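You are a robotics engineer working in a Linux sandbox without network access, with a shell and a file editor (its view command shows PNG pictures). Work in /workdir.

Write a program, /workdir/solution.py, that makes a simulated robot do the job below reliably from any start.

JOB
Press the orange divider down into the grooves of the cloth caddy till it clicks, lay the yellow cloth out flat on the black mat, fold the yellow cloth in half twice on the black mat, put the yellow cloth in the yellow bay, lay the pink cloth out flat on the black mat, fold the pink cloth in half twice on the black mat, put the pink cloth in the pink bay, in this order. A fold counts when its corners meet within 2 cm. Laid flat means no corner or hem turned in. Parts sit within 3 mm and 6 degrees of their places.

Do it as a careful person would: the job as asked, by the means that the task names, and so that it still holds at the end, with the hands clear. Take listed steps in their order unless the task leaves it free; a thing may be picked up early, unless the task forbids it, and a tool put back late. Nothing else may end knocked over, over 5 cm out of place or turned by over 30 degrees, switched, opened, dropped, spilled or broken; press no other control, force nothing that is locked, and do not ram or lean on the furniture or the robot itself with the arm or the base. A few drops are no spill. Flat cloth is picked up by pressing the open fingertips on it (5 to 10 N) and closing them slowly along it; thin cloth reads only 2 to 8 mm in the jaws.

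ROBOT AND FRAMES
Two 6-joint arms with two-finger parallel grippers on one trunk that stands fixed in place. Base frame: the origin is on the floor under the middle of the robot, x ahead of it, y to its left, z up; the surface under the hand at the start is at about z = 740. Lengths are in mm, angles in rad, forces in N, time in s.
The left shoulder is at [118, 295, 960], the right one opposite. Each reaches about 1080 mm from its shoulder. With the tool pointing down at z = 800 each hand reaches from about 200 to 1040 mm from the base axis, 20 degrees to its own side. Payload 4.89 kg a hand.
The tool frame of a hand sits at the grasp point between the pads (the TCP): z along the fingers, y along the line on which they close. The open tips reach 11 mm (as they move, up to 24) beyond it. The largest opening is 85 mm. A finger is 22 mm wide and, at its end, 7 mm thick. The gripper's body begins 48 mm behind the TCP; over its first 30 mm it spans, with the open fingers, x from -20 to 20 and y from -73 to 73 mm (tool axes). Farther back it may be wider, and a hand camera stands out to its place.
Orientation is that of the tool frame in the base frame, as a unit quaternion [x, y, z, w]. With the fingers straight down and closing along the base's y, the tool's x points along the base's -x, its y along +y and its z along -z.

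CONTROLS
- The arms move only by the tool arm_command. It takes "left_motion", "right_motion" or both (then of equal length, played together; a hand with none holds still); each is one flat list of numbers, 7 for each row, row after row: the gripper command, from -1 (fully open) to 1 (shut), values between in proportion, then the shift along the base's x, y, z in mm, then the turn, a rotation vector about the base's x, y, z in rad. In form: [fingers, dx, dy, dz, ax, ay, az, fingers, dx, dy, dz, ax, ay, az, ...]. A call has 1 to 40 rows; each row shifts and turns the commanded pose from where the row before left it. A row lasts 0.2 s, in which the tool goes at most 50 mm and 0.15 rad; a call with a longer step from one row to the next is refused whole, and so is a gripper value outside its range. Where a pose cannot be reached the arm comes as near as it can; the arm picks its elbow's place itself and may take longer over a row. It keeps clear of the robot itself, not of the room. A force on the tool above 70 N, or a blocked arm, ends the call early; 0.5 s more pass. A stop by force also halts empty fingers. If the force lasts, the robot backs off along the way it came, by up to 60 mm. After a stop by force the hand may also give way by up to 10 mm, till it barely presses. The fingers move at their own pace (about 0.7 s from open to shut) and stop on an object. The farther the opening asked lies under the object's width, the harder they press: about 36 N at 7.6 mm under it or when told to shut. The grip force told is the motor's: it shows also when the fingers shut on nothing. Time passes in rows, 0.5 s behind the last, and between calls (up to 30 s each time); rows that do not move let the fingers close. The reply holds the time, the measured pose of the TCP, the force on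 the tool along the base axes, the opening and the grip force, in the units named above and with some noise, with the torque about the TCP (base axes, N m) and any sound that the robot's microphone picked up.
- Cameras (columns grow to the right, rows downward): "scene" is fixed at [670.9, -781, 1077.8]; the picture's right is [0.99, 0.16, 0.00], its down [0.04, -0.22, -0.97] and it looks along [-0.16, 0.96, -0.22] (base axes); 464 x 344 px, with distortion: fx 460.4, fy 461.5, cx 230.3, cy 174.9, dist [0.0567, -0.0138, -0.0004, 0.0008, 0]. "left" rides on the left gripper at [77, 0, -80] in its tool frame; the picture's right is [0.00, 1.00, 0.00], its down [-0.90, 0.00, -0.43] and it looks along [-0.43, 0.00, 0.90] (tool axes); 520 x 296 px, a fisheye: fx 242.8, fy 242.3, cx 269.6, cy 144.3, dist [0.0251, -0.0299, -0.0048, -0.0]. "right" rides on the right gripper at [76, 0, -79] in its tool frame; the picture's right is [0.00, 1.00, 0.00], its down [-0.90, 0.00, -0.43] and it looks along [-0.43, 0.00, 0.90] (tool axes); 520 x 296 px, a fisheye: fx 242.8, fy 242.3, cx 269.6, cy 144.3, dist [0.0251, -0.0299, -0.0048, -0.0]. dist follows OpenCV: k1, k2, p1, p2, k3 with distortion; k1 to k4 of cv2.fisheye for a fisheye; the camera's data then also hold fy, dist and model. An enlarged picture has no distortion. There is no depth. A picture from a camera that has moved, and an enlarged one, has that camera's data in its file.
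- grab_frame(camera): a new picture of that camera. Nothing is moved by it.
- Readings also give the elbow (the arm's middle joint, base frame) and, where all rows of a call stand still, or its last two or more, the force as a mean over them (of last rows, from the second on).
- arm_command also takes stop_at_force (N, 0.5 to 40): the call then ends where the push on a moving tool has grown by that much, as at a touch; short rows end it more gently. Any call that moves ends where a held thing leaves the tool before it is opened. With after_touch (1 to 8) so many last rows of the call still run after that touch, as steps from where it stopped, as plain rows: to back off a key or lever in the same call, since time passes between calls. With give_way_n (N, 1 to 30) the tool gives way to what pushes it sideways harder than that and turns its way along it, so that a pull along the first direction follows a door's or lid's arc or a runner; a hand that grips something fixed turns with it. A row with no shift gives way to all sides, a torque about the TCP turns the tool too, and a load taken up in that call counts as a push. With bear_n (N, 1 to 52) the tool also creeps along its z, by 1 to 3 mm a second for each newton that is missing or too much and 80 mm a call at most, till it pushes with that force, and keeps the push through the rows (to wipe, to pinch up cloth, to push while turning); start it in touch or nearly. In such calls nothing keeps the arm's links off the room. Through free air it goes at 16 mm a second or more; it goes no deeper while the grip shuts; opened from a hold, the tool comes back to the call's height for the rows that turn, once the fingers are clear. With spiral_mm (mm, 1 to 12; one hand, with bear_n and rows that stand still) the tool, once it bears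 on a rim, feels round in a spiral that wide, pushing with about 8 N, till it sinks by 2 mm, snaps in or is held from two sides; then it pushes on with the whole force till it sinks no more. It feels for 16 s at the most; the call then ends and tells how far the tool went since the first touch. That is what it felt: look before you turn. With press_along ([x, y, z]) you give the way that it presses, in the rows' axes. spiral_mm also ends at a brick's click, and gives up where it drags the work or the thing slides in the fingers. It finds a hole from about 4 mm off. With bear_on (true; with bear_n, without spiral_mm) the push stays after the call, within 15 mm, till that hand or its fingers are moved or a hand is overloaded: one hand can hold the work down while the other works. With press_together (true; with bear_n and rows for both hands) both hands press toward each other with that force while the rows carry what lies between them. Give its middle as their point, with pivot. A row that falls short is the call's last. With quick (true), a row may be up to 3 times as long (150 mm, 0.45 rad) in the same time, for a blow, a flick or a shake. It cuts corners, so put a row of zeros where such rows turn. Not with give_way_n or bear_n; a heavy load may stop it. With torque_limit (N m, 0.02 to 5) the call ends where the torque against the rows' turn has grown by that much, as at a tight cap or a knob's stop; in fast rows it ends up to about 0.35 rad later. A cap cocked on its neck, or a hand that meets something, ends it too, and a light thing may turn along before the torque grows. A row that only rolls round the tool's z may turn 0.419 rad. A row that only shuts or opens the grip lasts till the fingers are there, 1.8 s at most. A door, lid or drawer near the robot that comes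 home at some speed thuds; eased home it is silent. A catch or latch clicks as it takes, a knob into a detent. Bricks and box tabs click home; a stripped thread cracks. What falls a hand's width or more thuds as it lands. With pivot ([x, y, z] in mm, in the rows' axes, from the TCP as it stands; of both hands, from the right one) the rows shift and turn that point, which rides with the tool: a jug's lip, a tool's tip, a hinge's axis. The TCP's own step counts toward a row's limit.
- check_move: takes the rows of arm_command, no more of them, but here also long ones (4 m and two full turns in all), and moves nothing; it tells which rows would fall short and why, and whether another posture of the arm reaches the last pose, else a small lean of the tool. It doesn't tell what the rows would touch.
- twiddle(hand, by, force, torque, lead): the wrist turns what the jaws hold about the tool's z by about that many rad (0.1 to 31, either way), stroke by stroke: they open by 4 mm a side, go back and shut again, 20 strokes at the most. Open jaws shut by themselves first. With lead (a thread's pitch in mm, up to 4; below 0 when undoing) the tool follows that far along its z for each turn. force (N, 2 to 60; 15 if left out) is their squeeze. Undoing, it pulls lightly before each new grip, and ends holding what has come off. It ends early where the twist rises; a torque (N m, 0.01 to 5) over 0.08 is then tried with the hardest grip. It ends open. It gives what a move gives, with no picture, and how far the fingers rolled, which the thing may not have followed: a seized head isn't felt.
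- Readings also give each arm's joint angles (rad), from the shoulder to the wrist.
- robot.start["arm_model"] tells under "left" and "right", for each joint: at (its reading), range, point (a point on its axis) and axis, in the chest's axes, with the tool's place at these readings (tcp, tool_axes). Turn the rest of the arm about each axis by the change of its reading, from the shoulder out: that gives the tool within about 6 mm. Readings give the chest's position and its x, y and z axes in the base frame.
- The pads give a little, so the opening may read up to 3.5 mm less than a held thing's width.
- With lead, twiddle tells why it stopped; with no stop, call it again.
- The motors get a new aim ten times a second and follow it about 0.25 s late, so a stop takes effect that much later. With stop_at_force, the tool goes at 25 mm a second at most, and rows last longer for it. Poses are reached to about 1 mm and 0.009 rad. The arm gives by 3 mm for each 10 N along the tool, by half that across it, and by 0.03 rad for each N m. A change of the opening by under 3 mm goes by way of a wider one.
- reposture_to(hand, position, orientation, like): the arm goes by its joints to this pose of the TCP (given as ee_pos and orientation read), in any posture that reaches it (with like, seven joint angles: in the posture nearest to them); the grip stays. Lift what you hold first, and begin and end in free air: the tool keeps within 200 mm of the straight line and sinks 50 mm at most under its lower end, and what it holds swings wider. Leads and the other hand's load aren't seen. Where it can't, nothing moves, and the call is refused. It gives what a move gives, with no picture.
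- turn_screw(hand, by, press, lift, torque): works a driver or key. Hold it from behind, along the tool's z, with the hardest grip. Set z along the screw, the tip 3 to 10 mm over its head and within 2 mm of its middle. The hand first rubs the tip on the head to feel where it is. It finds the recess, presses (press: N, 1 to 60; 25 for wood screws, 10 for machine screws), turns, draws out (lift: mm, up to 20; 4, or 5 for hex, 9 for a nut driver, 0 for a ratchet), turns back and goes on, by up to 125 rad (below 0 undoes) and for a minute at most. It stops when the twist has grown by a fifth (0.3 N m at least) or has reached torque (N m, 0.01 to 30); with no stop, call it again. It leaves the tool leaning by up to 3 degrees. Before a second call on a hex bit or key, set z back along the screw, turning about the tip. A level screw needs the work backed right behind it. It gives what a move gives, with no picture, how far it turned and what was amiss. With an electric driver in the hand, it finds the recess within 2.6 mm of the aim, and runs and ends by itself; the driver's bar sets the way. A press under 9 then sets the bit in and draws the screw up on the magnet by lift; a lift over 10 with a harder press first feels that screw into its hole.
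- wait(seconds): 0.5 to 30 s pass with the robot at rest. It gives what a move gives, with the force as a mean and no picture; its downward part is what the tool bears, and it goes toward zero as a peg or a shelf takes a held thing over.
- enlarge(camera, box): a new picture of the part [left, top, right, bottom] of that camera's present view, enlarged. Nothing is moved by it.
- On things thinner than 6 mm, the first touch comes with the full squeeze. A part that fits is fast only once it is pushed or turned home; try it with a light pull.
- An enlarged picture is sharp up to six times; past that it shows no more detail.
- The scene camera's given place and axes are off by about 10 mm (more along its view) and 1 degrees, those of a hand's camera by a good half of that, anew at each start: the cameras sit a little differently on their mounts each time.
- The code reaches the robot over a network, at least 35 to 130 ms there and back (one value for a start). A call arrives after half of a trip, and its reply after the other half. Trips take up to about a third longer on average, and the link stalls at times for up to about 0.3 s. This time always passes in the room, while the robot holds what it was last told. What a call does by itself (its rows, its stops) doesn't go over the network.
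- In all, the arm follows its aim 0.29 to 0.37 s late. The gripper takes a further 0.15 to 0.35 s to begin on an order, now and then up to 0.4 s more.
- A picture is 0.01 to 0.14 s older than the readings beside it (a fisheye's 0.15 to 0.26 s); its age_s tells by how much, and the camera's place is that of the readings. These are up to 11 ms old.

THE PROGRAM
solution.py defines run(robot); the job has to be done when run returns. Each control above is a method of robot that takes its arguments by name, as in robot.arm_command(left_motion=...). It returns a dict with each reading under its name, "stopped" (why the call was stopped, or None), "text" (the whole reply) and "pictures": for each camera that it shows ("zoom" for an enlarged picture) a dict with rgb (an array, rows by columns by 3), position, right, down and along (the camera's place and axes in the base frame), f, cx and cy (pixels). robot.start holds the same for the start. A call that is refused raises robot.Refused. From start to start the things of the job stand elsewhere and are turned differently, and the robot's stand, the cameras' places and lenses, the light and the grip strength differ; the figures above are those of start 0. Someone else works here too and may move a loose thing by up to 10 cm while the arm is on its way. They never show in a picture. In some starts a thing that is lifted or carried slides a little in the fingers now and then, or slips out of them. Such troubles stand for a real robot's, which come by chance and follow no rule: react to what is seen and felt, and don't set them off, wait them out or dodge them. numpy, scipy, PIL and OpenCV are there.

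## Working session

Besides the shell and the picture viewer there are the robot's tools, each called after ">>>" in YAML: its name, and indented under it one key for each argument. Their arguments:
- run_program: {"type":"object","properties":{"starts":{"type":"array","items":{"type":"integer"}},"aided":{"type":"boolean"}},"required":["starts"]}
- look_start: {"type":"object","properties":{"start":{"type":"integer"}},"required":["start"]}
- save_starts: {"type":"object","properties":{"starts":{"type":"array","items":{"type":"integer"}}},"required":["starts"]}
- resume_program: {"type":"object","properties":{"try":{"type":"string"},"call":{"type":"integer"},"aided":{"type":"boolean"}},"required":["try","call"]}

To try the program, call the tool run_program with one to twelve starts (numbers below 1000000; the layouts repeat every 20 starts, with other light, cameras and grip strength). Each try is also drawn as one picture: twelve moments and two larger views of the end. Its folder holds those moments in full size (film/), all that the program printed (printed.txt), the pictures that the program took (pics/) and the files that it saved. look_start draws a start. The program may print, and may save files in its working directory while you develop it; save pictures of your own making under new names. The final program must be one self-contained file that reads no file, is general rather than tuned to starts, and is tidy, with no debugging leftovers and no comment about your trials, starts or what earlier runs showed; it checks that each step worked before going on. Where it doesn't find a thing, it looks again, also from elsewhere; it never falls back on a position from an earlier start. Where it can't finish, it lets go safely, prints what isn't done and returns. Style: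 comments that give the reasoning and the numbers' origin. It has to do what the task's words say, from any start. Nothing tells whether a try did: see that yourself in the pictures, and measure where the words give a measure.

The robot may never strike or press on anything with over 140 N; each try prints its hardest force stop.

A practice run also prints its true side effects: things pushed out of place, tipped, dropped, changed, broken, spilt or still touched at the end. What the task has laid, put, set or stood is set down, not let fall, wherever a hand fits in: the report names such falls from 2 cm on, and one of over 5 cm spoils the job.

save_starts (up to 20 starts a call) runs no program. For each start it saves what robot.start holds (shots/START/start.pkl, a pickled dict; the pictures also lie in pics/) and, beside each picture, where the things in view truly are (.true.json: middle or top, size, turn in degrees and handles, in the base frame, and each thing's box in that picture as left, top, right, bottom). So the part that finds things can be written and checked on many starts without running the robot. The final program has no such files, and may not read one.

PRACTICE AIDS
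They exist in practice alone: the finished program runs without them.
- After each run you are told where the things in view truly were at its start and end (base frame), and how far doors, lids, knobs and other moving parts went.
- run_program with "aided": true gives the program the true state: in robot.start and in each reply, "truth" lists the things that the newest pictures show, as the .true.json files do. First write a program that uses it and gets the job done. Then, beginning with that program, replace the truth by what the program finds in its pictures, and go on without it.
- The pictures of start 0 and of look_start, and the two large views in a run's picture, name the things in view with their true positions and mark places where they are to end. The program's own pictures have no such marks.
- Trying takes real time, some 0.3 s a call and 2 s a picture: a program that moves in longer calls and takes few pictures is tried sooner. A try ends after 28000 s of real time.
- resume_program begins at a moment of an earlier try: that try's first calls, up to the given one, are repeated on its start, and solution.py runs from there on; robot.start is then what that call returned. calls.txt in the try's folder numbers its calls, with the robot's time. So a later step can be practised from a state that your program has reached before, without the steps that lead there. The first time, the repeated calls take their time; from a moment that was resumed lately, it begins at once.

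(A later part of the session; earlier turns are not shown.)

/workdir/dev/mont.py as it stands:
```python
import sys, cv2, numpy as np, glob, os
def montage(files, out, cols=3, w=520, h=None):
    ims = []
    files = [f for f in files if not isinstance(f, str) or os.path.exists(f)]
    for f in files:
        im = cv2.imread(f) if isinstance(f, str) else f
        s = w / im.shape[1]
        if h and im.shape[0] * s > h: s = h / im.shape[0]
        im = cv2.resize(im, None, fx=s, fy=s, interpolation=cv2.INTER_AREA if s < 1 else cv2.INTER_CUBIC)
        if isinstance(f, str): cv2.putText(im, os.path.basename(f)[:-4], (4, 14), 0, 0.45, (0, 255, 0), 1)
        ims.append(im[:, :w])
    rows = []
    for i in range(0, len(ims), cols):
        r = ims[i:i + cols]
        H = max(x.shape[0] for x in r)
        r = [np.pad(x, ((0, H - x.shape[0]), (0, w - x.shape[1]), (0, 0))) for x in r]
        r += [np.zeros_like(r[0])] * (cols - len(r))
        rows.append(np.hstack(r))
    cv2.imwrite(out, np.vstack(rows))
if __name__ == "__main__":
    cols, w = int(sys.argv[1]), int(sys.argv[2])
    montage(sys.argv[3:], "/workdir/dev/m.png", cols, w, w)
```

>>> run_program:
  starts: [0,1,2,3,4,5,6,7,8,9,10,11]
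  aided: true

```text
start 0: the program ran to its end; ended at 138 s after 85 calls; force stops 0; side effects: none; picture: runs/009_start0/film.png
truly, at the start (base frame, mm): handled divider middle [620.0, -181.0, 788.0], turned 3.0 degrees; yellow cloth middle [630.0, 671.0, 755.0], its own corners [[554.0, 775.0, 747.0], [554.0, 568.0, 744.0], [705.0, 582.0, 741.0], [712.0, 776.0, 741.0]], 36% lying open; black mat top [730.0, 330.0, 740.0], turned 90.0 degrees; yellow bay top [828.0, 0.0, 744.0], turned 90.0 degrees; pink cloth middle [831.0, 671.0, 754.0], its own corners [[723.0, 769.0, 743.0], [744.0, 578.0, 741.0], [887.0, 573.0, 741.0], [900.0, 764.0, 741.0]], 37% lying open; pink bay top [632.0, 0.0, 744.0], turned 90.0 degrees; cloth caddy middle [730.0, 0.0, 760.0], turned -90.0 degrees; divider stand middle [620.0, -181.0, 751.0], turned 3.0 degrees
truly, at the end (base frame, mm): handled divider middle [620.0, -181.0, 788.0], turned 3.0 degrees; yellow cloth middle [767.0, 191.0, 752.0], its own corners [[864.0, 211.0, 746.0], [593.0, 231.0, 742.0], [848.0, 126.0, 741.0], [855.0, 166.0, 744.0]], 32% lying open; black mat top [730.0, 330.0, 740.0], turned 90.0 degrees; yellow bay top [828.0, 0.0, 744.0], turned 90.0 degrees; pink cloth middle [832.0, 667.0, 754.0], its own corners [[723.0, 772.0, 743.0], [761.0, 546.0, 741.0], [889.0, 573.0, 741.0], [900.0, 764.0, 741.0]], 40% lying open; pink bay top [632.0, 0.0, 744.0], turned 90.0 degrees; divider stand middle [620.0, -181.0, 751.0], turned 3.0 degrees; cloth caddy middle [730.0, 0.0, 760.0], turned -90.0 degrees; silicone spacer middle [380.0, -305.0, 749.0], turned -90.0 degrees; silicone spacer middle [392.0, -355.0, 749.0], turned -90.0 degrees; carriage plate middle [540.0,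 -370.0, 762.0], turned -90.0 degrees; silicone spacer middle [380.0, -405.0, 749.0], turned -90.0 degrees

start 1: the program ran to its end; ended at 126 s after 79 calls; force stops 0; side effects: none; picture: runs/009_start1/film.png
truly, at the start (base frame, mm): handled divider middle [673.0, -190.0, 788.0], turned 20.0 degrees; yellow cloth middle [630.0, 671.0, 755.0], its own corners [[554.0, 775.0, 747.0], [554.0, 568.0, 744.0], [705.0, 582.0, 741.0], [712.0, 776.0, 741.0]], 36% lying open; black mat top [730.0, 330.0, 740.0], turned 90.0 degrees; yellow bay top [828.0, 0.0, 744.0], turned 90.0 degrees; pink cloth middle [831.0, 671.0, 754.0], its own corners [[723.0, 769.0, 743.0], [744.0, 578.0, 741.0], [887.0, 573.0, 741.0], [900.0, 764.0, 741.0]], 37% lying open; pink bay top [632.0, 0.0, 744.0], turned 90.0 degrees; cloth caddy middle [730.0, 0.0, 760.0], turned -90.0 degrees; divider stand middle [673.0, -190.0, 751.0], turned 20.0 degrees; silicone spacer middle [380.0, -305.0, 749.0], turned -90.0 degrees
truly, at the end (base frame, mm): handled divider middle [673.0, -190.0, 788.0], turned 20.0 degrees; yellow cloth middle [748.0, 227.0, 750.0], its own corners [[837.0, 258.0, 748.0], [570.0, 227.0, 743.0], [845.0, 135.0, 743.0], [836.0, 195.0, 770.0]], 43% lying open; black mat top [730.0, 330.0, 740.0], turned 90.0 degrees; yellow bay top [828.0, 0.0, 744.0], turned 90.0 degrees; pink cloth middle [832.0, 665.0, 754.0], its own corners [[722.0, 772.0, 743.0], [765.0, 540.0, 741.0], [891.0, 573.0, 741.0], [900.0, 764.0, 741.0]], 41% lying open; pink bay top [632.0, 0.0, 744.0], turned 90.0 degrees; divider stand middle [673.0, -190.0, 751.0], turned 20.0 degrees; cloth caddy middle [730.0, 0.0, 760.0], turned -90.0 degrees; silicone spacer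 middle [380.0, -305.0, 749.0], turned -90.0 degrees; silicone spacer middle [392.0, -355.0, 749.0], turned -90.0 degrees; carriage plate middle [540.0, -370.0, 762.0], turned -90.0 degrees; silicone spacer middle [380.0, -405.0, 749.0], turned -90.0 degrees

start 2: the program ran to its end; ended at 130 s after 85 calls; force stops 0; side effects: none; picture: runs/009_start2/film.png
truly, at the start (base frame, mm): handled divider middle [620.0, -191.0, 788.0], turned 12.0 degrees; yellow cloth middle [630.0, 671.0, 755.0], its own corners [[554.0, 775.0, 747.0], [554.0, 568.0, 744.0], [705.0, 582.0, 741.0], [712.0, 776.0, 741.0]], 36% lying open; black mat top [730.0, 330.0, 740.0], turned 90.0 degrees; yellow bay top [828.0, 0.0, 744.0], turned 90.0 degrees; pink cloth middle [831.0, 671.0, 754.0], its own corners [[723.0, 769.0, 743.0], [744.0, 578.0, 741.0], [887.0, 573.0, 741.0], [900.0, 764.0, 741.0]], 37% lying open; pink bay top [632.0, 0.0, 744.0], turned 90.0 degrees; cloth caddy middle [730.0, 0.0, 760.0], turned -90.0 degrees; divider stand middle [620.0, -191.0, 751.0], turned 12.0 degrees; silicone spacer middle [380.0, -305.0, 749.0], turned -90.0 degrees
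truly, at the end (base frame, mm): handled divider middle [620.0, -191.0, 788.0], turned 12.0 degrees; yellow cloth middle [778.0, 185.0, 752.0], its own corners [[820.0, 237.0, 764.0], [639.0, 228.0, 743.0], [857.0, 139.0, 746.0], [817.0, 152.0, 743.0]], 29% lying open; black mat top [730.0, 330.0, 740.0], turned 90.0 degrees; yellow bay top [828.0, 0.0, 744.0], turned 90.0 degrees; pink cloth middle [832.0, 666.0, 754.0], its own corners [[723.0, 774.0, 743.0], [765.0, 541.0, 741.0], [890.0, 573.0, 741.0], [900.0, 764.0, 741.0]], 40% lying open; pink bay top [632.0, 0.0, 744.0], turned 90.0 degrees; divider stand middle [620.0, -191.0, 751.0], turned 12.0 degrees; cloth caddy middle [730.0, 0.0, 760.0], turned -90.0 degrees; silicone spacer middle [380.0, -305.0, 749.0], turned -90.0 degrees; silicone spacer middle [392.0, -355.0, 749.0], turned -90.0 degrees; carriage plate middle [540.0, -370.0, 762.0], turned -90.0 degrees; silicone spacer middle [380.0, -405.0, 749.0], turned -90.0 degrees

start 3: the program crashed; ended at 90 s after 55 calls; force stops 0; side effects: wipe yellow is still touched; picture: runs/009_start3/film.png
truly, at the start (base frame, mm): handled divider middle [780.0, -194.0, 788.0], turned 11.0 degrees; yellow cloth middle [630.0, 671.0, 755.0], its own corners [[554.0, 775.0, 747.0], [553.0, 568.0, 744.0], [705.0, 582.0, 741.0], [712.0, 776.0, 741.0]], 36% lying open; black mat top [730.0, 330.0, 740.0], turned 90.0 degrees; yellow bay top [828.0, 0.0, 744.0], turned 90.0 degrees; pink cloth middle [831.0, 671.0, 754.0], its own corners [[723.0, 769.0, 743.0], [744.0, 579.0, 741.0], [886.0, 574.0, 741.0], [900.0, 764.0, 741.0]], 37% lying open; pink bay top [632.0, 0.0, 744.0], turned 90.0 degrees; cloth caddy middle [730.0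, 0.0, 760.0], turned -90.0 degrees; divider stand middle [780.0, -194.0, 751.0], turned 11.0 degrees
truly, at the end (base frame, mm): handled divider middle [780.0, -194.0, 788.0], turned 11.0 degrees; yellow cloth middle [705.0, 305.0, 742.0], its own corners [[562.0, 462.0, 742.0], [549.0, 166.0, 743.0], [847.0, 157.0, 743.0], [834.0, 419.0, 755.0]], 97% lying open; black mat top [730.0, 330.0, 740.0], turned 90.0 degrees; yellow bay top [828.0, 0.0, 744.0], turned 90.0 degrees; pink cloth middle [832.0, 667.0, 754.0], its own corners [[722.0, 772.0, 743.0], [761.0, 546.0, 741.0], [889.0, 573.0, 741.0], [900.0, 764.0, 741.0]], 40% lying open; pink bay top [632.0, 0.0, 744.0], turned 90.0 degrees; cloth caddy middle [730.0, 0.0, 760.0], turned -90.0 degrees
Traceback (most recent call last):
  File "solution.py", line 697, in run
    a.follow({h: p[:8] for h, p in paths.items()}, speed=130)
    ~~~~~~~~^^^^^^^^^^^^^^^^^^^^^^^^^^^^^^^^^^^^^^^^^^^^^^^^^
  File "solution.py", line 199, in follow
    raise Trouble(stopped)
<run_path>.Trouble: stopped in row 3 (right hand): the held thing left the tool; the commanded pose is now the measured one

start 4: the program ran to its end; ended at 119 s after 73 calls; force stops 0; side effects: none; picture: runs/009_start4/film.png
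truly, at the start (base frame, mm): handled divider middle [726.0, -195.0, 788.0], turned -13.0 degrees; yellow cloth middle [630.0, 671.0, 755.0], its own corners [[554.0, 775.0, 747.0], [554.0, 568.0, 744.0], [705.0, 582.0, 741.0], [712.0, 776.0, 741.0]], 36% lying open; black mat top [730.0, 330.0, 740.0], turned 90.0 degrees; yellow bay top [828.0, 0.0, 744.0], turned 90.0 degrees; pink cloth middle [831.0, 671.0, 754.0], its own corners [[723.0, 769.0, 743.0], [744.0, 578.0, 741.0], [887.0, 573.0, 741.0], [900.0, 764.0, 741.0]], 37% lying open; pink bay top [632.0, 0.0, 744.0], turned 90.0 degrees; cloth caddy middle [730.0, 0.0, 760.0], turned -90.0 degrees
truly, at the end (base frame, mm): handled divider middle [726.0, -195.0, 788.0], turned -13.0 degrees; yellow cloth middle [759.0, 205.0, 750.0], its own corners [[838.0, 227.0, 744.0], [576.0, 225.0, 742.0], [845.0, 135.0, 744.0], [841.0, 196.0, 744.0]], 35% lying open; black mat top [730.0, 330.0, 740.0], turned 90.0 degrees; yellow bay top [828.0, 0.0, 744.0], turned 90.0 degrees; pink cloth middle [832.0, 666.0, 754.0], its own corners [[722.0, 771.0, 742.0], [763.0, 542.0, 741.0], [890.0, 573.0, 741.0], [900.0, 764.0, 741.0]], 40% lying open; pink bay top [632.0, 0.0, 744.0], turned 90.0 degrees; cloth caddy middle [730.0, 0.0, 760.0], turned -90.0 degrees; silicone spacer middle [380.0, -305.0, 749.0], turned -90.0 degrees; divider stand middle [726.0, -195.0, 751.0], turned -13.0 degrees; silicone spacer middle [392.0, -355.0, 749.0], turned -90.0 degrees; carriage plate middle [540.0, -370.0, 762.0], turned -90.0 degrees; silicone spacer middle [380.0, -405.0, 749.0], turned -90.0 degrees

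start 5: the program ran to its end; ended at 124 s after 79 calls; force stops 0; side effects: none; picture: runs/009_start5/film.png
truly, at the start (base frame, mm): handled divider middle [632.0, -184.0, 788.0], turned 22.0 degrees; yellow cloth middle [630.0, 671.0, 755.0], its own corners [[554.0, 775.0, 747.0], [554.0, 568.0, 744.0], [705.0, 582.0, 741.0], [712.0, 776.0, 741.0]], 36% lying open; black mat top [730.0, 330.0, 740.0], turned 90.0 degrees; yellow bay top [828.0, 0.0, 744.0], turned 90.0 degrees; pink cloth middle [831.0, 671.0, 754.0], its own corners [[723.0, 769.0, 743.0], [744.0, 578.0, 741.0], [887.0, 573.0, 741.0], [900.0, 764.0, 741.0]], 37% lying open; pink bay top [632.0, 0.0, 744.0], turned 90.0 degrees; cloth caddy middle [730.0, 0.0, 760.0], turned -90.0 degrees; divider stand middle [632.0, -184.0, 751.0], turned 22.0 degrees; silicone spacer middle [380.0, -305.0, 749.0], turned -90.0 degrees
truly, at the end (base frame, mm): handled divider middle [632.0, -184.0, 788.0], turned 22.0 degrees; yellow cloth middle [744.0, 235.0, 746.0], its own corners [[772.0, 369.0, 745.0], [561.0, 194.0, 743.0], [853.0, 127.0, 742.0], [834.0, 166.0, 765.0]], 58% lying open; black mat top [730.0, 330.0, 740.0], turned 90.0 degrees; yellow bay top [828.0, 0.0, 744.0], turned 90.0 degrees; pink cloth middle [832.0, 667.0, 754.0], its own corners [[723.0, 771.0, 743.0], [760.0, 546.0, 741.0], [889.0, 573.0, 741.0], [900.0, 764.0, 741.0]], 40% lying open; pink bay top [632.0, 0.0, 744.0], turned 90.0 degrees; divider stand middle [632.0, -184.0, 751.0], turned 22.0 degrees; cloth caddy middle [730.0, 0.0, 760.0], turned -90.0 degrees; silicone spacer middle [380.0, -305.0, 749.0], turned -90.0 degrees; silicone spacer middle [392.0, -355.0, 749.0], turned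 -90.0 degrees; carriage plate middle [540.0, -370.0, 762.0], turned -90.0 degrees; silicone spacer middle [380.0, -405.0, 749.0], turned -90.0 degrees

start 6: the program crashed; ended at 75 s after 47 calls; force stops 0; side effects: wipe yellow is still touched; picture: runs/009_start6/film.png
truly, at the start (base frame, mm): handled divider middle [607.0, -171.0, 788.0], turned -6.0 degrees; yellow cloth middle [630.0, 671.0, 755.0], its own corners [[554.0, 775.0, 747.0], [554.0, 568.0, 744.0], [705.0, 582.0, 741.0], [712.0, 776.0, 741.0]], 36% lying open; black mat top [730.0, 330.0, 740.0], turned 90.0 degrees; yellow bay top [828.0, 0.0, 744.0], turned 90.0 degrees; pink cloth middle [831.0, 671.0, 754.0], its own corners [[723.0, 769.0, 743.0], [744.0, 578.0, 741.0], [887.0, 573.0, 741.0], [900.0, 764.0, 741.0]], 37% lying open; pink bay top [632.0, 0.0, 744.0], turned 90.0 degrees; divider stand middle [607.0, -171.0, 751.0], turned -6.0 degrees; cloth caddy middle [730.0, 0.0, 760.0], turned -90.0 degrees; silicone spacer middle [380.0, -305.0, 749.0], turned -90.0 degrees
truly, at the end (base frame, mm): handled divider middle [607.0, -171.0, 788.0], turned -6.0 degrees; yellow cloth middle [709.0, 214.0, 745.0], its own corners [[555.0, 172.0, 745.0], [551.0, 170.0, 742.0], [846.0, 136.0, 743.0], [836.0, 156.0, 750.0]], 47% lying open; black mat top [730.0, 330.0, 740.0], turned 90.0 degrees; yellow bay top [828.0, 0.0, 744.0], turned 90.0 degrees; pink cloth middle [832.0, 666.0, 754.0], its own corners [[723.0, 773.0, 743.0], [762.0, 544.0, 741.0], [889.0, 573.0, 741.0], [900.0, 764.0, 741.0]], 40% lying open; pink bay top [632.0, 0.0, 744.0], turned 90.0 degrees; cloth caddy middle [730.0, 0.0, 760.0], turned -90.0 degrees; divider stand middle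 [607.0, -171.0, 751.0], turned -6.0 degrees
Traceback (most recent call last):
  File "solution.py", line 699, in run
    a.follow({h: p[8:] for h, p in paths.items()}, speed=130)
    ~~~~~~~~^^^^^^^^^^^^^^^^^^^^^^^^^^^^^^^^^^^^^^^^^^^^^^^^^
  File "solution.py", line 199, in follow
    raise Trouble(stopped)
<run_path>.Trouble: stopped in row 8 (right hand): the held thing left the tool; the commanded pose is now the measured one

start 7: the program crashed; ended at 88 s after 55 calls; force stops 0; side effects: wipe yellow is still touched; picture: runs/009_start7/film.png
truly, at the start (base frame, mm): handled divider middle [612.0, -170.0, 788.0], turned 1.0 degrees; yellow cloth middle [630.0, 671.0, 755.0], its own corners [[554.0, 775.0, 747.0], [554.0, 568.0, 744.0], [705.0, 582.0, 741.0], [712.0, 776.0, 741.0]], 36% lying open; black mat top [730.0, 330.0, 740.0], turned 90.0 degrees; yellow bay top [828.0, 0.0, 744.0], turned 90.0 degrees; pink cloth middle [831.0, 671.0, 754.0], its own corners [[723.0, 769.0, 743.0], [744.0, 578.0, 741.0], [887.0, 573.0, 741.0], [900.0, 764.0, 741.0]], 37% lying open; pink bay top [632.0, 0.0, 744.0], turned 90.0 degrees; cloth caddy middle [730.0, 0.0, 760.0], turned -90.0 degrees; divider stand middle [612.0, -170.0, 751.0], turned 1.0 degrees
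truly, at the end (base frame, mm): handled divider middle [612.0, -170.0, 788.0], turned 1.0 degrees; yellow cloth middle [722.0, 267.0, 755.0], its own corners [[582.0, 307.0, 757.0], [555.0, 179.0, 743.0], [851.0, 137.0, 743.0], [836.0, 300.0, 850.0]], 63% lying open; black mat top [730.0, 330.0, 740.0], turned 90.0 degrees; yellow bay top [828.0, 0.0, 744.0], turned 90.0 degrees; pink cloth middle [832.0, 667.0, 754.0], its own corners [[723.0, 773.0, 743.0], [764.0, 546.0, 741.0], [889.0, 573.0, 741.0], [900.0, 764.0, 741.0]], 40% lying open; pink bay top [632.0, 0.0, 744.0], turned 90.0 degrees; cloth caddy middle [730.0, 0.0, 760.0], turned -90.0 degrees
Traceback (most recent call last):
  File "solution.py", line 697, in run
    a.follow({h: p[:8] for h, p in paths.items()}, speed=130)
    ~~~~~~~~^^^^^^^^^^^^^^^^^^^^^^^^^^^^^^^^^^^^^^^^^^^^^^^^^
  File "solution.py", line 199, in follow
    raise Trouble(stopped)
<run_path>.Trouble: stopped in row 8 (right hand): the held thing left the tool; the commanded pose is now the measured one

start 8: the program ran to its end; ended at 118 s after 73 calls; force stops 0; side effects: none; picture: runs/009_start8/film.png
truly, at the start (base frame, mm): handled divider middle [648.0, -204.0, 788.0], turned -6.0 degrees; yellow cloth middle [630.0, 671.0, 755.0], its own corners [[554.0, 775.0, 747.0], [554.0, 568.0, 744.0], [705.0, 582.0, 741.0], [712.0, 776.0, 741.0]], 36% lying open; black mat top [730.0, 330.0, 740.0], turned 90.0 degrees; yellow bay top [828.0, 0.0, 744.0], turned 90.0 degrees; pink cloth middle [831.0, 671.0, 754.0], its own corners [[723.0, 769.0, 743.0], [744.0, 578.0, 741.0], [887.0, 573.0, 741.0], [900.0, 764.0, 741.0]], 37% lying open; pink bay top [632.0, 0.0, 744.0], turned 90.0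 degrees; cloth caddy middle [730.0, 0.0, 760.0], turned -90.0 degrees; divider stand middle [648.0, -204.0, 751.0], turned -6.0 degrees
truly, at the end (base frame, mm): handled divider middle [648.0, -204.0, 788.0], turned -6.0 degrees; yellow cloth middle [772.0, 224.0, 747.0], its own corners [[789.0, 132.0, 747.0], [687.0, 297.0, 741.0], [840.0, 149.0, 741.0], [832.0, 155.0, 752.0]], 28% lying open; black mat top [730.0, 330.0, 740.0], turned 90.0 degrees; yellow bay top [828.0, 0.0, 744.0], turned 90.0 degrees; pink cloth middle [832.0, 666.0, 754.0], its own corners [[723.0, 772.0, 743.0], [762.0, 544.0, 741.0], [889.0, 573.0, 741.0], [900.0, 764.0, 741.0]], 40% lying open; pink bay top [632.0, 0.0, 744.0], turned 90.0 degrees; divider stand middle [648.0, -204.0, 751.0], turned -6.0 degrees; cloth caddy middle [730.0, 0.0, 760.0], turned -90.0 degrees; silicone spacer middle [380.0, -305.0, 749.0], turned -90.0 degrees; silicone spacer middle [392.0, -355.0, 749.0], turned -90.0 degrees; carriage plate middle [540.0, -370.0, 762.0], turned -90.0 degrees; silicone spacer middle [380.0, -405.0, 749.0], turned -90.0 degrees

start 9: the program crashed; ended at 69 s after 43 calls; force stops 0; side effects: wipe yellow is still touched; picture: runs/009_start9/film.png
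truly, at the start (base frame, mm): handled divider middle [644.0, -168.0, 788.0], turned -18.0 degrees; yellow cloth middle [630.0, 671.0, 755.0], its own corners [[554.0, 775.0, 747.0], [554.0, 568.0, 744.0], [705.0, 582.0, 741.0], [712.0, 776.0, 741.0]], 36% lying open; black mat top [730.0, 330.0, 740.0], turned 90.0 degrees; yellow bay top [828.0, 0.0, 744.0], turned 90.0 degrees; pink cloth middle [831.0, 671.0, 754.0], its own corners [[723.0, 769.0, 743.0], [744.0, 578.0, 741.0], [887.0, 573.0, 741.0], [900.0, 764.0, 741.0]], 37% lying open; pink bay top [632.0, 0.0, 744.0], turned 90.0 degrees; cloth caddy middle [730.0, 0.0, 760.0], turned -90.0 degrees; divider stand middle [644.0, -168.0, 751.0], turned -18.0 degrees
truly, at the end (base frame, mm): handled divider middle [644.0, -168.0, 788.0], turned -18.0 degrees; yellow cloth middle [705.0, 304.0, 742.0], its own corners [[560.0, 460.0, 744.0], [549.0, 164.0, 743.0], [844.0, 153.0, 744.0], [836.0, 420.0, 750.0]], 99% lying open; black mat top [730.0, 330.0, 740.0], turned 90.0 degrees; yellow bay top [828.0, 0.0, 744.0], turned 90.0 degrees; pink cloth middle [833.0, 666.0, 754.0], its own corners [[723.0, 773.0, 743.0], [767.0, 542.0, 741.0], [891.0, 573.0, 741.0], [900.0, 764.0, 741.0]], 40% lying open; pink bay top [632.0, 0.0, 744.0], turned 90.0 degrees; cloth caddy middle [730.0, 0.0, 760.0], turned -90.0 degrees
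Traceback (most recent call last):
  File "solution.py", line 697, in run
    a.follow({h: p[:8] for h, p in paths.items()}, speed=130)
    ~~~~~~~~^^^^^^^^^^^^^^^^^^^^^^^^^^^^^^^^^^^^^^^^^^^^^^^^^
  File "solution.py", line 199, in follow
    raise Trouble(stopped)
<run_path>.Trouble: stopped in row 3 (right hand): the held thing left the tool; the commanded pose is now the measured one

start 10: the program ran to its end; ended at 126 s after 79 calls; force stops 0; side effects: none; picture: runs/009_start10/film.png
truly, at the start (base frame, mm): handled divider middle [707.0, -206.0, 788.0], turned -4.0 degrees; yellow cloth middle [630.0, 671.0, 755.0], its own corners [[554.0, 775.0, 747.0], [554.0, 568.0, 744.0], [705.0, 582.0, 741.0], [712.0, 776.0, 741.0]], 36% lying open; black mat top [730.0, 330.0, 740.0], turned 90.0 degrees; yellow bay top [828.0, 0.0, 744.0], turned 90.0 degrees; pink cloth middle [831.0, 671.0, 754.0], its own corners [[723.0, 769.0, 743.0], [744.0, 578.0, 741.0], [887.0, 573.0, 741.0], [900.0, 764.0, 741.0]], 37% lying open; pink bay top [632.0, 0.0, 744.0], turned 90.0 degrees; cloth caddy middle [730.0, 0.0, 760.0], turned -90.0 degrees; divider stand middle [707.0, -206.0, 751.0], turned -4.0 degrees; silicone spacer middle [380.0, -305.0, 749.0], turned -90.0 degrees; carriage plate middle [540.0, -370.0, 762.0], turned -90.0 degrees; silicone spacer middle [392.0, -355.0, 749.0], turned -90.0 degrees
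truly, at the end (base frame, mm): handled divider middle [707.0, -206.0, 788.0], turned -4.0 degrees; yellow cloth middle [758.0, 208.0, 751.0], its own corners [[852.0, 226.0, 750.0], [584.0, 231.0, 742.0], [847.0, 130.0, 742.0], [844.0, 150.0, 762.0]], 38% lying open; black mat top [730.0, 330.0, 740.0], turned 90.0 degrees; yellow bay top [827.0, -6.0, 744.0], turned 89.0 degrees; pink cloth middle [832.0, 666.0, 754.0], its own corners [[723.0, 774.0, 743.0], [764.0, 544.0, 741.0], [890.0, 573.0, 741.0], [900.0, 764.0, 741.0]], 40% lying open; pink bay top [631.0, -3.0, 744.0], turned 89.0 degrees; cloth caddy middle [729.0, -5.0, 760.0], turned -91.0 degrees; silicone spacer middle [380.0, -305.0, 749.0], turned -90.0 degrees; divider stand middle [707.0, -206.0, 751.0], turned -4.0 degrees; silicone spacer middle [392.0, -355.0, 749.0], turned -90.0 degrees; carriage plate middle [540.0, -370.0, 762.0], turned -90.0 degrees; silicone spacer middle [380.0, -405.0, 749.0], turned -90.0 degrees

start 11: the program crashed; ended at 72 s after 43 calls; force stops 0; side effects: wipe yellow is still touched; picture: runs/009_start11/film.png
truly, at the start (base frame, mm): handled divider middle [750.0, -177.0, 788.0], turned -26.0 degrees; yellow cloth middle [630.0, 671.0, 755.0], its own corners [[554.0, 775.0, 747.0], [554.0, 568.0, 744.0], [705.0, 582.0, 741.0], [712.0, 776.0, 741.0]], 36% lying open; black mat top [730.0, 330.0, 740.0], turned 90.0 degrees; yellow bay top [828.0, 0.0, 744.0], turned 90.0 degrees; pink cloth middle [831.0, 671.0, 754.0], its own corners [[723.0, 769.0, 743.0], [744.0, 578.0, 741.0], [887.0, 573.0, 741.0], [900.0, 764.0, 741.0]], 37% lying open; pink bay top [632.0, 0.0, 744.0], turned 90.0 degrees; cloth caddy middle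 [730.0, 0.0, 760.0], turned -90.0 degrees; divider stand middle [750.0, -177.0, 751.0], turned -26.0 degrees
truly, at the end (base frame, mm): handled divider middle [750.0, -177.0, 788.0], turned -26.0 degrees; yellow cloth middle [705.0, 306.0, 742.0], its own corners [[557.0, 461.0, 743.0], [550.0, 165.0, 743.0], [844.0, 155.0, 743.0], [838.0, 429.0, 757.0]], 100% lying open; black mat top [730.0, 330.0, 740.0], turned 90.0 degrees; yellow bay top [828.0, 0.0, 744.0], turned 90.0 degrees; pink cloth middle [832.0, 667.0, 754.0], its own corners [[723.0, 772.0, 743.0], [760.0, 548.0, 741.0], [888.0, 573.0, 741.0], [900.0, 764.0, 741.0]], 39% lying open; pink bay top [632.0, 0.0, 744.0], turned 90.0 degrees; cloth caddy middle [730.0, 0.0, 760.0], turned -90.0 degrees
Traceback (most recent call last):
  File "solution.py", line 697, in run
    a.follow({h: p[:8] for h, p in paths.items()}, speed=130)
    ~~~~~~~~^^^^^^^^^^^^^^^^^^^^^^^^^^^^^^^^^^^^^^^^^^^^^^^^^
  File "solution.py", line 199, in follow
    raise Trouble(stopped)
<run_path>.Trouble: stopped in row 4 (right hand): the held thing left the tool; the commanded pose is now the measured one
```

```bash
cd /workdir; for k in 0 1 2 3 4 5 6 7 8 9 10 11; do echo "== $k"; grep -E "VARIANT|RESULT|STOP" runs/009_start$k/log.txt | cut -c1-110 | grep -v "^    #"; grep -A6 "^slack" runs/009_start$k/log.txt | tail -2 | sed -E 's/n=[0-9]+ //g' | cut -c1-200; done; tail -32 runs/009_start0/log.txt | grep -v TRUE | cut -c1-200; python3 dev/mont.py 7 260 $(for k in 0 1 2 4 5 8 10; do ls runs/009_start$k/v/00[34568]*.png runs/009_start$k/v/009*.png runs/009_start$k/v/011*.png; done)
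```

```text
== 0
VARIANT 25 24 0 0
RESULT fold1 [159.0, 217.0] [5.0, 34.0]
RESULT fold2 [[16.0, 85.0], [-255.0, 105.0], [0.0, 0.0], [7.0, 40.0]]
    #54 [83s real 175] L p=[829.0, 430.1, 765.6] F=[-2.38, 0.02, 7.06] w=2.1 g=35.3 R p=[567.7, 426.3, 767.4] F=[2.56, -1.35, 7.04] w=0.0 g=19.7  
    #55 [86s real 182] L p=[831.5, 295.3, 874.3] F=[-0.8, 0.0, 0.4] w=2.1 g=35.3 R p=[566.6, 297.9, 874.1] F=[-0.6, -0.4, -0.2] w=0.0 g=19.8  
== 1
VARIANT 25 24 0.80 0
RESULT fold1 [156.0, 224.0] [-10.0, 47.0]
RESULT fold2 [[-8.0, 123.0], [-275.0, 92.0], [0.0, 0.0], [-9.0, 60.0]]
    #48 [76s real 171] L p=[830.4, 426.0, 765.6] F=[-1.85, -0.01, 7.26] w=1.4 g=31.0 R p=[564.4, 427.7, 767.3] F=[1.82, -0.84, 7.09] w=0.1 g=15.8  
    #49 [78s real 180] L p=[831.9, 295.3, 874.1] F=[-0.4, 0.0, 0.5] w=0.8 g=31.0 R p=[566.9, 296.9, 875.3] F=[-0.2, 0.0, 0.0] w=0.1 g=16.0  
== 2
VARIANT 25 24 1.57 0
RESULT fold1 [145.0, 192.0] [-23.0, 33.0]
RESULT fold2 [[-37.0, 98.0], [-218.0, 89.0], [0.0, 0.0], [-40.0, 13.0]]
    #54 [80s real 177] L p=[832.7, 429.6, 765.6] F=[-0.93, 0.31, 6.8] w=1.4 g=24.4 R p=[566.6, 428.9, 767.5] F=[1.35, -0.32, 7.26] w=0.1 g=15.5  
    #55 [82s real 186] L p=[832.4, 297.0, 873.1] F=[-0.7, 0.4, -0.2] w=0.9 g=23.2 R p=[567.9, 295.4, 874.1] F=[0.3, 0.0, -0.4] w=0.1 g=15.8  
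== 3
VARIANT 28 36 0 0
    #54 [88s real 196] L p=[830.4, 426.6, 765.5] F=[-3.88, -0.21, 6.9] w=2.6 g=4.7 R p=[571.5, 426.0, 767.2] F=[4.39, -1.08, 7.1] w=0.7 g=3.0  
    #55 [90s real 201] L p=[830.7, 417.4, 783.7] F=[0.4, 1.9, -1.8] w=2.5 g=5.8 R p=[568.0, 416.2, 784.7] F=[2.1, 1.2, -1.1] w=0.0 g=0.0 STOP stopped in row 3 (right hand): the held thing left the too
== 4
VARIANT 28 36 0.80 0
RESULT fold1 [167.0, 214.0] [-12.0, 46.0]
RESULT fold2 [[-7.0, 92.0], [-269.0, 90.0], [0.0, 0.0], [-4.0, 61.0]]
    #42 [69s real 161] L p=[828.3, 424.3, 765.3] F=[-2.98, -0.23, 7.17] w=2.5 g=11.9 R p=[572.1, 427.8, 767.3] F=[3.64, -0.35, 7.11] w=1.5 g=1.5  
    #43 [71s real 169] L p=[830.0, 294.7, 874.2] F=[-0.5, 0.1, -1.3] w=2.5 g=12.0 R p=[568.8, 299.6, 874.7] F=[-0.5, -0.7, -0.9] w=1.1 g=0.0  
== 5
VARIANT 28 36 1.57 0
RESULT fold1 [193.0, 184.0] [-19.0, 42.0]
RESULT fold2 [[-81.0, 242.0], [-292.0, 67.0], [0.0, 0.0], [-19.0, 39.0]]
    #48 [82s real 188] L p=[829.0, 422.1, 765.4] F=[-2.18, -0.16, 7.1] w=2.5 g=15.7 R p=[567.6, 426.4, 767.6] F=[3.72, 0.1, 7.18] w=0.3 g=1.7  
    #49 [84s real 198] L p=[829.8, 292.8, 874.4] F=[0.0, -0.4, -0.3] w=2.5 g=15.7 R p=[567.0, 296.6, 875.3] F=[0.6, -0.3, -0.1] w=0.0 g=0.0  
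== 6
VARIANT 16 30 0 0
    #42 [68s real 156] L p=[836.8, 433.1, 765.6] F=[-4.45, -0.94, 7.0] w=2.2 g=15.3 R p=[559.0, 433.7, 766.4] F=[3.71, -0.92, 6.84] w=2.7 g=5.1  
    #43 [71s real 165] L p=[837.2, 294.4, 873.2] F=[0.3, 0.7, 0.5] w=2.2 g=15.3 R p=[559.7, 298.8, 872.5] F=[0.0, 0.3, -0.6] w=1.9 g=2.8  
== 7
VARIANT 16 30 0.80 0
    #54 [85s real 196] L p=[835.9, 433.9, 765.5] F=[-5.38, -0.9, 7.01] w=2.1 g=15.1 R p=[559.9, 433.4, 766.5] F=[4.58, -1.82, 6.67] w=2.2 g=7.7  
    #55 [88s real 207] L p=[837.4, 298.9, 874.9] F=[0.6, 0.5, -0.1] w=2.1 g=15.5 R p=[559.8, 296.7, 872.0] F=[0.0, -0.1, -0.1] w=0.0 g=0.0 STOP stopped in row 8 (right hand): the held thing left the t
== 8
VARIANT 16 30 1.57 0
RESULT fold1 [25.0, -41.0] [-2.0, 10.0]
RESULT fold2 [[-51.0, -17.0], [-153.0, 148.0], [0.0, 0.0], [-8.0, 6.0]]
    #42 [68s real 161] L p=[835.3, 433.0, 765.5] F=[-5.2, -1.1, 7.07] w=2.6 g=9.0 R p=[558.4, 434.2, 766.4] F=[3.21, -1.14, 6.91] w=4.5 g=6.7  
    #43 [70s real 170] L p=[839.5, 293.7, 874.8] F=[-0.3, 0.5, 0.7] w=2.6 g=8.8 R p=[559.8, 295.2, 873.8] F=[0.7, -0.2, 1.1] w=1.8 g=25.1  
== 9
VARIANT 25 30 0 0.50
    #42 [68s real 156] L p=[831.4, 426.1, 765.5] F=[-2.41, -0.02, 7.23] w=2.5 g=5.2 R p=[567.5, 428.5, 767.5] F=[3.73, -1.19, 6.96] w=0.1 g=20.3  
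    #43 [69s real 161] L p=[830.6, 416.0, 781.6] F=[-0.2, -0.7, 0.8] w=2.5 g=5.1 R p=[564.4, 415.9, 783.3] F=[0.6, -0.8, 0.6] w=0.1 g=20.1 STOP stopped in row 3 (right hand): the held thing left the t
== 10
VARIANT 25 30 0.80 0.50
RESULT fold1 [177.0, 204.0] [0.0, 43.0]
RESULT fold2 [[5.0, 96.0], [-263.0, 101.0], [0.0, 0.0], [-3.0, 20.0]]
    #48 [74s real 179] L p=[827.5, 430.0, 765.5] F=[-2.14, -0.22, 7.05] w=2.5 g=17.8 R p=[561.5, 430.4, 767.4] F=[1.77, -0.73, 7.15] w=0.0 g=1.5  
    #49 [78s real 189] L p=[829.8, 289.5, 876.0] F=[-0.3, 0.1, -0.5] w=2.5 g=16.9 R p=[567.7, 291.9, 875.6] F=[-0.7, 0.0, 0.4] w=0.0 g=0.1  
== 11
VARIANT 12 30 0.80 0.50
    #42 [71s real 153] L p=[837.4, 435.6, 765.6] F=[-5.45, -0.51, 6.86] w=2.6 g=6.0 R p=[558.7, 440.5, 766.5] F=[5.8, -0.77, 6.97] w=2.4 g=8.8  
    #43 [72s real 157] L p=[838.5, 428.1, 779.3] F=[0.0, -0.6, -0.3] w=2.5 g=4.7 R p=[553.2, 430.1, 778.5] F=[-0.3, -0.5, -0.3] w=0.0 g=0.1 STOP stopped in row 4 (right hand): the held thing left the 
    view v/006_l
    view v/007_r
    #63 [92s real 207] L n=2 p=[833.1, 163.7, 775.6] F=[-0.09, 0.13, -0.41] w=30.2 g=0.1 R n=2 p=[571.0, 166.7, 773.9] F=[0.07, -0.05, 0.05] w=30.1 g=0.1  
    #64 [94s real 211] L n=5 p=[832.8, 162.5, 877.1] F=[0.0, 0.5, 0.0] w=30.2 g=0.0 R n=5 p=[569.8, 167.8, 874.4] F=[0.8, 0.7, 0.4] w=30.1 g=0.0  
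    #65 [96s real 212] R n=7 p=[477.6, -58.2, 1002.3] F=[-0.3, -0.4, -0.2] w=84.7 g=0.1  
    #66 [99s real 215] L n=8 p=[664.7, 298.3, 1125.4] F=[0.1, 1.2, 0.5] w=85.4 g=0.0  
    #67 [100s real 216]  
    view v/008_l
RESULT fold1 [159.0, 217.0] [5.0, 34.0]
    #69 [103s real 220] L n=12 p=[737.4, 417.9, 877.4] F=[0.2, -0.9, -0.6] w=85.4 g=0.1  
    #70 [106s real 224] L n=11 p=[731.5, 412.5, 845.4] F=[0.5, -0.3, 0.2] w=31.5 g=0.1 R n=11 p=[733.8, 299.7, 846.3] F=[0.0, -0.1, 0.1] w=31.5 g=0.1  
    #71 [108s real 225] L n=3 p=[733.9, 415.7, 771.8] F=[0.4, 0.6, -0.2] w=31.7 g=0.0 R n=3 p=[735.0, 303.6, 771.5] F=[0.6, 0.7, -0.5] w=31.5 g=0.1  
    #72 [109s real 229] L n=5 p=[733.9, 415.6, 765.6] F=[-0.52, -0.47, 4.3] w=31.7 g=0.0 R n=5 p=[735.4, 303.9, 767.0] F=[-0.84, -0.59, 4.7] w=31.9 g=0.0  
    #73 [121s real 274] L n=4 p=[734.0, 416.2, 766.1] F=[-1.24, 0.52, 6.99] w=0.6 g=0.7 R n=4 p=[736.1, 303.5, 767.6] F=[1.23, 0.25, 7.05] w=2.2 g=7.4  
    #74 [123s real 282] L n=8 p=[778.5, 342.4, 878.9] F=[-0.2, -0.4, -0.1] w=0.4 g=0.2 R n=8 p=[778.3, 227.7, 877.9] F=[0.5, 0.0, -0.2] w=2.0 g=6.6  
    #75 [125s real 284]  
    view v/009_l
    view v/010_s
    #79 [127s real 298] L n=8 p=[823.4, 270.7, 782.0] F=[0.8, -0.4, -0.1] w=0.4 g=0.0 R n=8 p=[822.1, 154.3, 779.8] F=[0.3, 0.4, 1.1] w=2.0 g=7.1  
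    #80 [129s real 303] L n=2 p=[823.3, 271.0, 781.8] F=[-0.35, 0.03, 0.15] w=30.5 g=0.1 R n=2 p=[822.2, 154.3, 779.5] F=[0.01, -0.14, 0.02] w=29.9 g=0.1  
    #81 [131s real 305] L n=5 p=[823.3, 270.5, 880.2] F=[-0.6, -0.8, -0.1] w=30.5 g=0.1 R n=5 p=[824.1, 154.5, 878.9] F=[0.5, 0.7, 0.0] w=29.9 g=0.0  
    #82 [133s real 307] R n=10 p=[477.1, -62.2, 999.2] F=[0.6, -0.6, 0.6] w=85.4 g=0.2  
    #83 [136s real 312] L n=12 p=[663.6, 300.2, 1125.8] F=[0.4, 0.1, -0.4] w=84.7 g=0.0  
    #84 [138s real 313]  
    view v/011_l
RESULT fold2 [[16.0, 85.0], [-255.0, 105.0], [0.0, 0.0], [7.0, 40.0]]
```

View /workdir/dev/m.png

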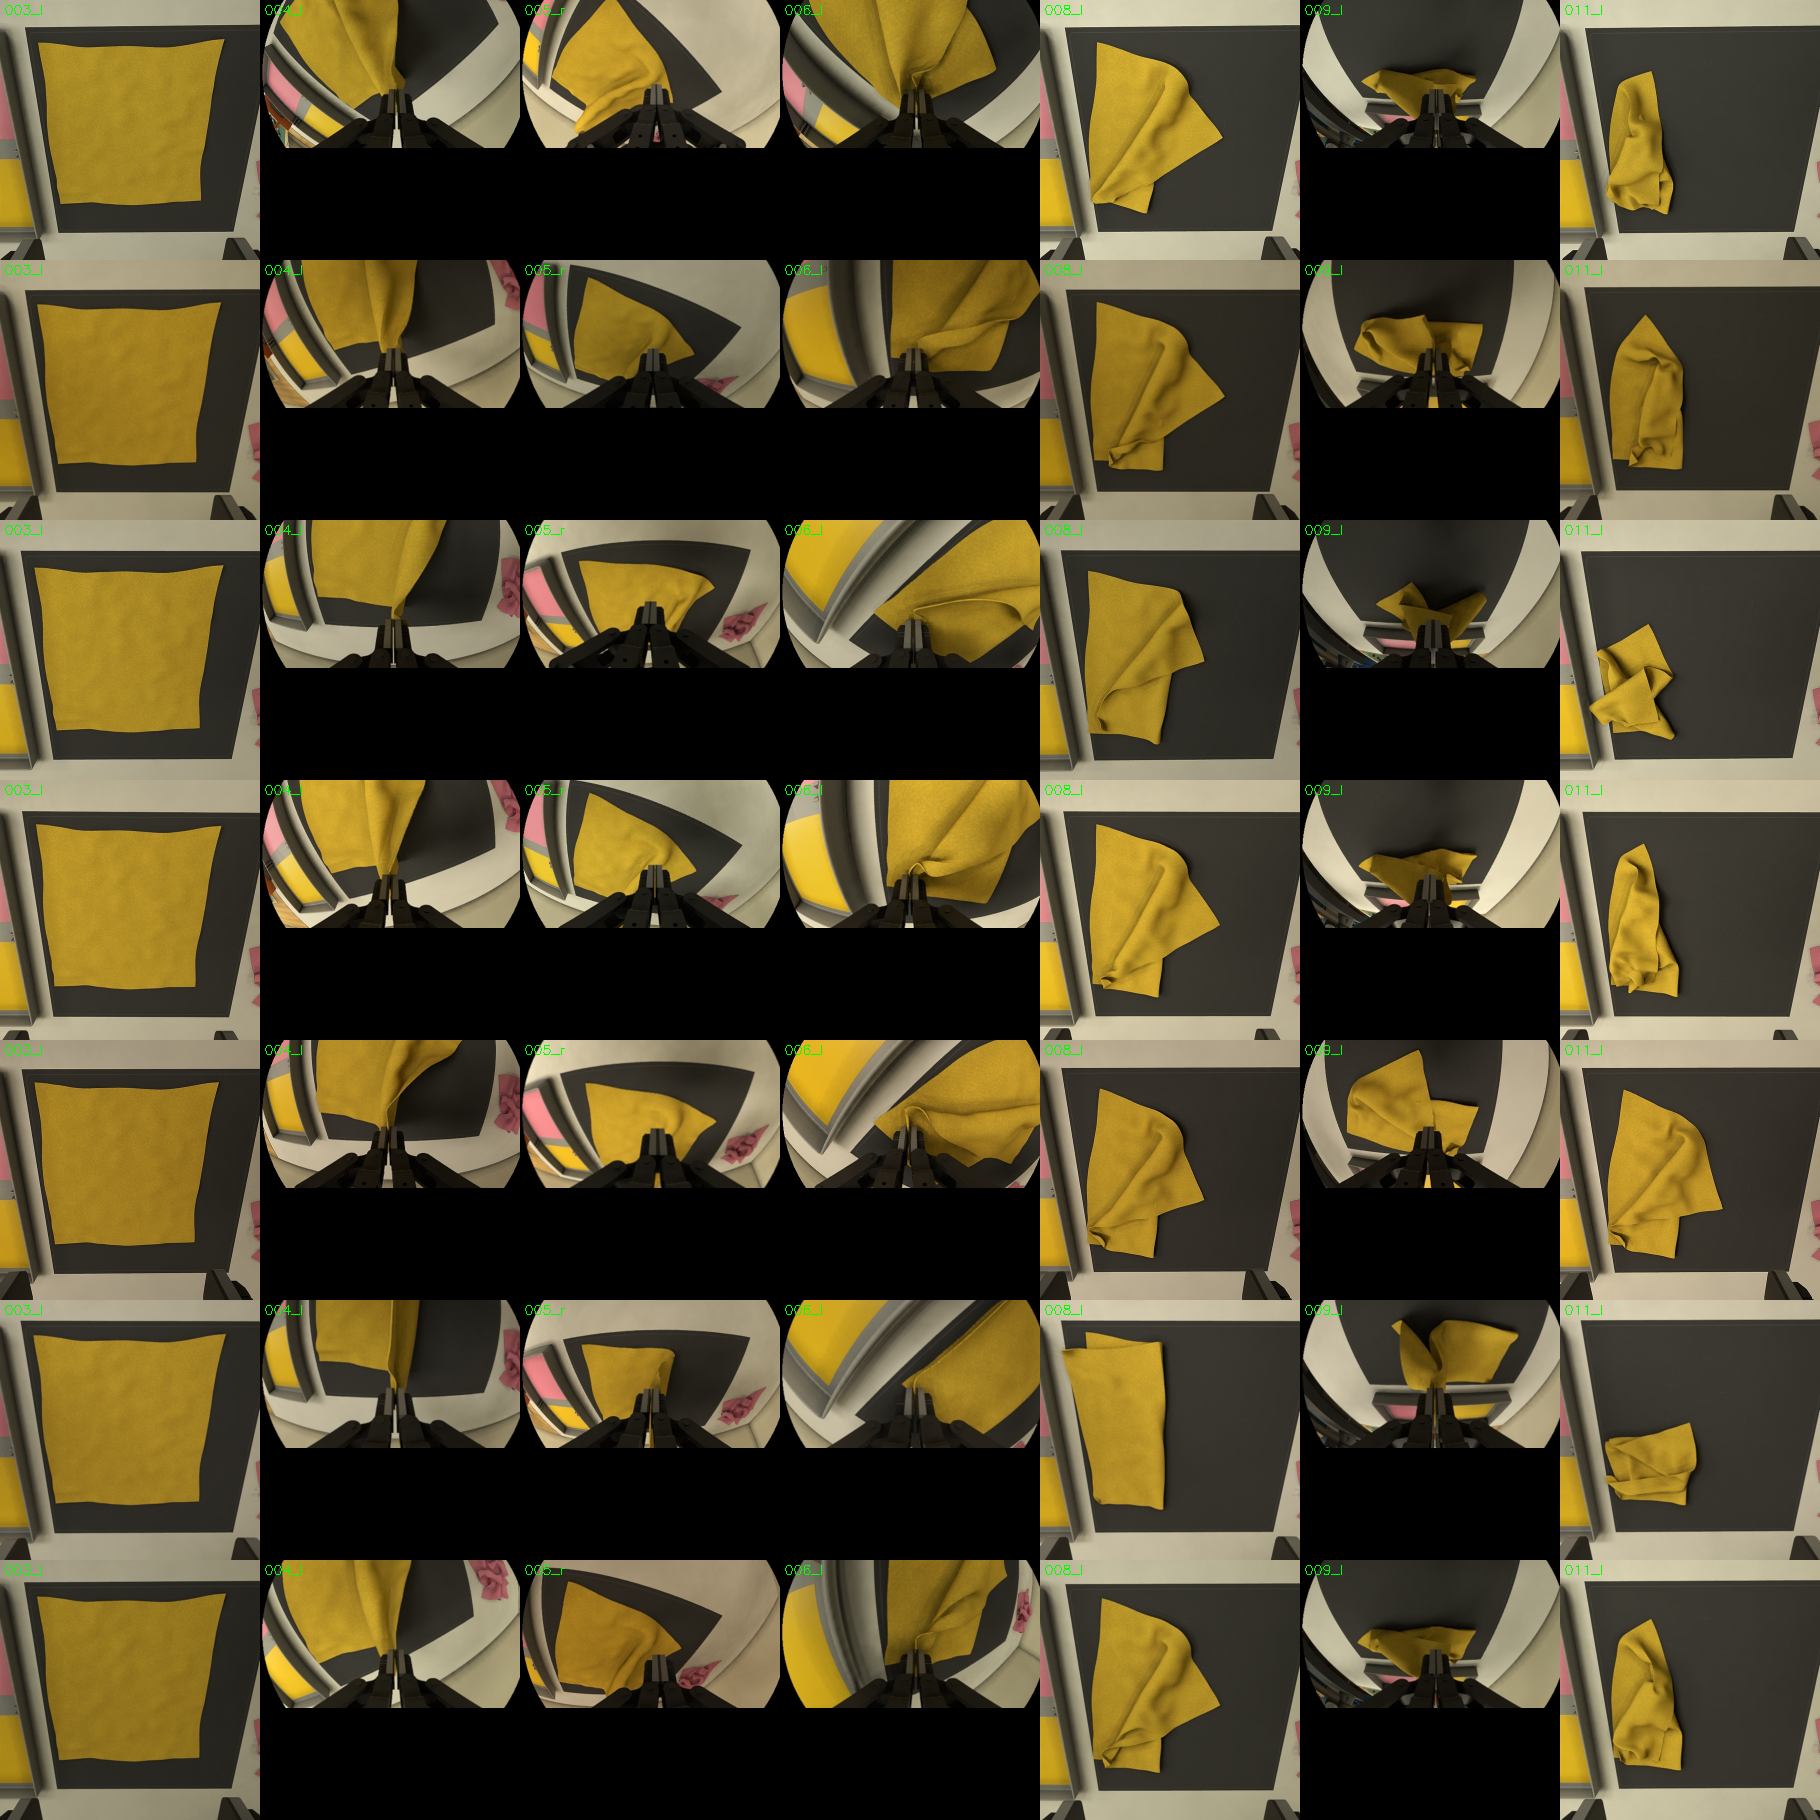

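```bash
cd /workdir; python3 - <<'EOF'
import cv2,sys
sys.path.insert(0,'dev')
from mont import montage
L=[]
def crop(f,cx,cy,r):
    im=cv2.imread(f); return im[max(0,cy-r):cy+r,max(0,cx-r):cx+r]
L=[crop('runs/009_start8/v/004_l.png',265,170,80),crop('runs/009_start8/v/006_l.png',265,170,80),crop('runs/009_start8/v/007_r.png',265,170,80),crop('runs/009_start8/v/008_l.png',170,300,110),
crop('runs/009_start6/v/004_l.png',265,170,80),crop('runs/009_start5/v/006_l.png',265,170,80),crop('runs/009_start2/v/008_l.png',150,370,110),crop('runs/009_start8/v/011_l.png',180,300,120)]
montage(L,'dev/m.png',4,400,400)
EOF
grep -B3 "RESULT fold1" runs/009_start8/log.txt | cut -c1-200;  tail -14 runs/009_start8/log.txt | cut -c1-200
```

```text
    #55 [85s real 201]  
      TRUE yellow cloth [[571, 126, 755], [546, 167, 743], [844, 142, 741], [842, 152, 752]] top 757 open 0.54 {'centre': [706.0, 213.0, 743.0]}
    view v/008_l
RESULT fold1 [25.0, -41.0] [-2.0, 10.0]
      TRUE yellow cloth [[713, 130, 836], [634, 288, 741], [840, 149, 741], [832, 155, 752]] top 862 open 0.32 {'centre': [736.0, 223.0, 772.0]}
    view v/009_l
      TRUE yellow cloth [[713, 130, 836], [634, 288, 741], [840, 149, 741], [832, 155, 752]] top 862 open 0.32 {'centre': [736.0, 223.0, 772.0]}
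      TRUE yellow cloth [[713, 130, 836], [634, 288, 741], [840, 149, 741], [832, 155, 752]] top 862 open 0.32 {'centre': [736.0, 223.0, 772.0]}
    view v/010_s
    #67 [107s real 275] L n=8 p=[816.7, 273.8, 780.8] F=[-0.6, 0.3, 0.4] w=1.3 g=4.9 R n=8 p=[817.1, 159.0, 782.5] F=[0.3, 0.4, -0.2] w=2.4 g=3.7  
    #68 [109s real 279] L n=2 p=[816.6, 273.9, 780.6] F=[-0.09, -0.13, -0.03] w=30.5 g=0.2 R n=2 p=[818.0, 158.8, 782.4] F=[0.06, 0.01, -0.17] w=30.4 g=0.1  
    #69 [110s real 283] L n=5 p=[818.0, 273.4, 880.8] F=[-0.8, -0.4, -0.3] w=30.5 g=0.0 R n=5 p=[818.9, 158.2, 881.9] F=[0.4, 0.5, 0.4] w=30.4 g=0.0  
    #70 [113s real 286] R n=10 p=[481.3, -59.0, 998.5] F=[-0.4, 0.0, -0.4] w=85.4 g=0.0  
    #71 [116s real 289] L n=12 p=[664.5, 297.8, 1124.8] F=[0.2, 0.8, 0.1] w=85.3 g=0.1  
    #72 [117s real 290]  
      TRUE yellow cloth [[789, 132, 747], [687, 297, 741], [840, 149, 741], [832, 155, 752]] top 775 open 0.28 {'centre': [772.0, 224.0, 747.0]}
    view v/011_l
RESULT fold2 [[-51.0, -17.0], [-153.0, 148.0], [0.0, 0.0], [-8.0, 6.0]]
```

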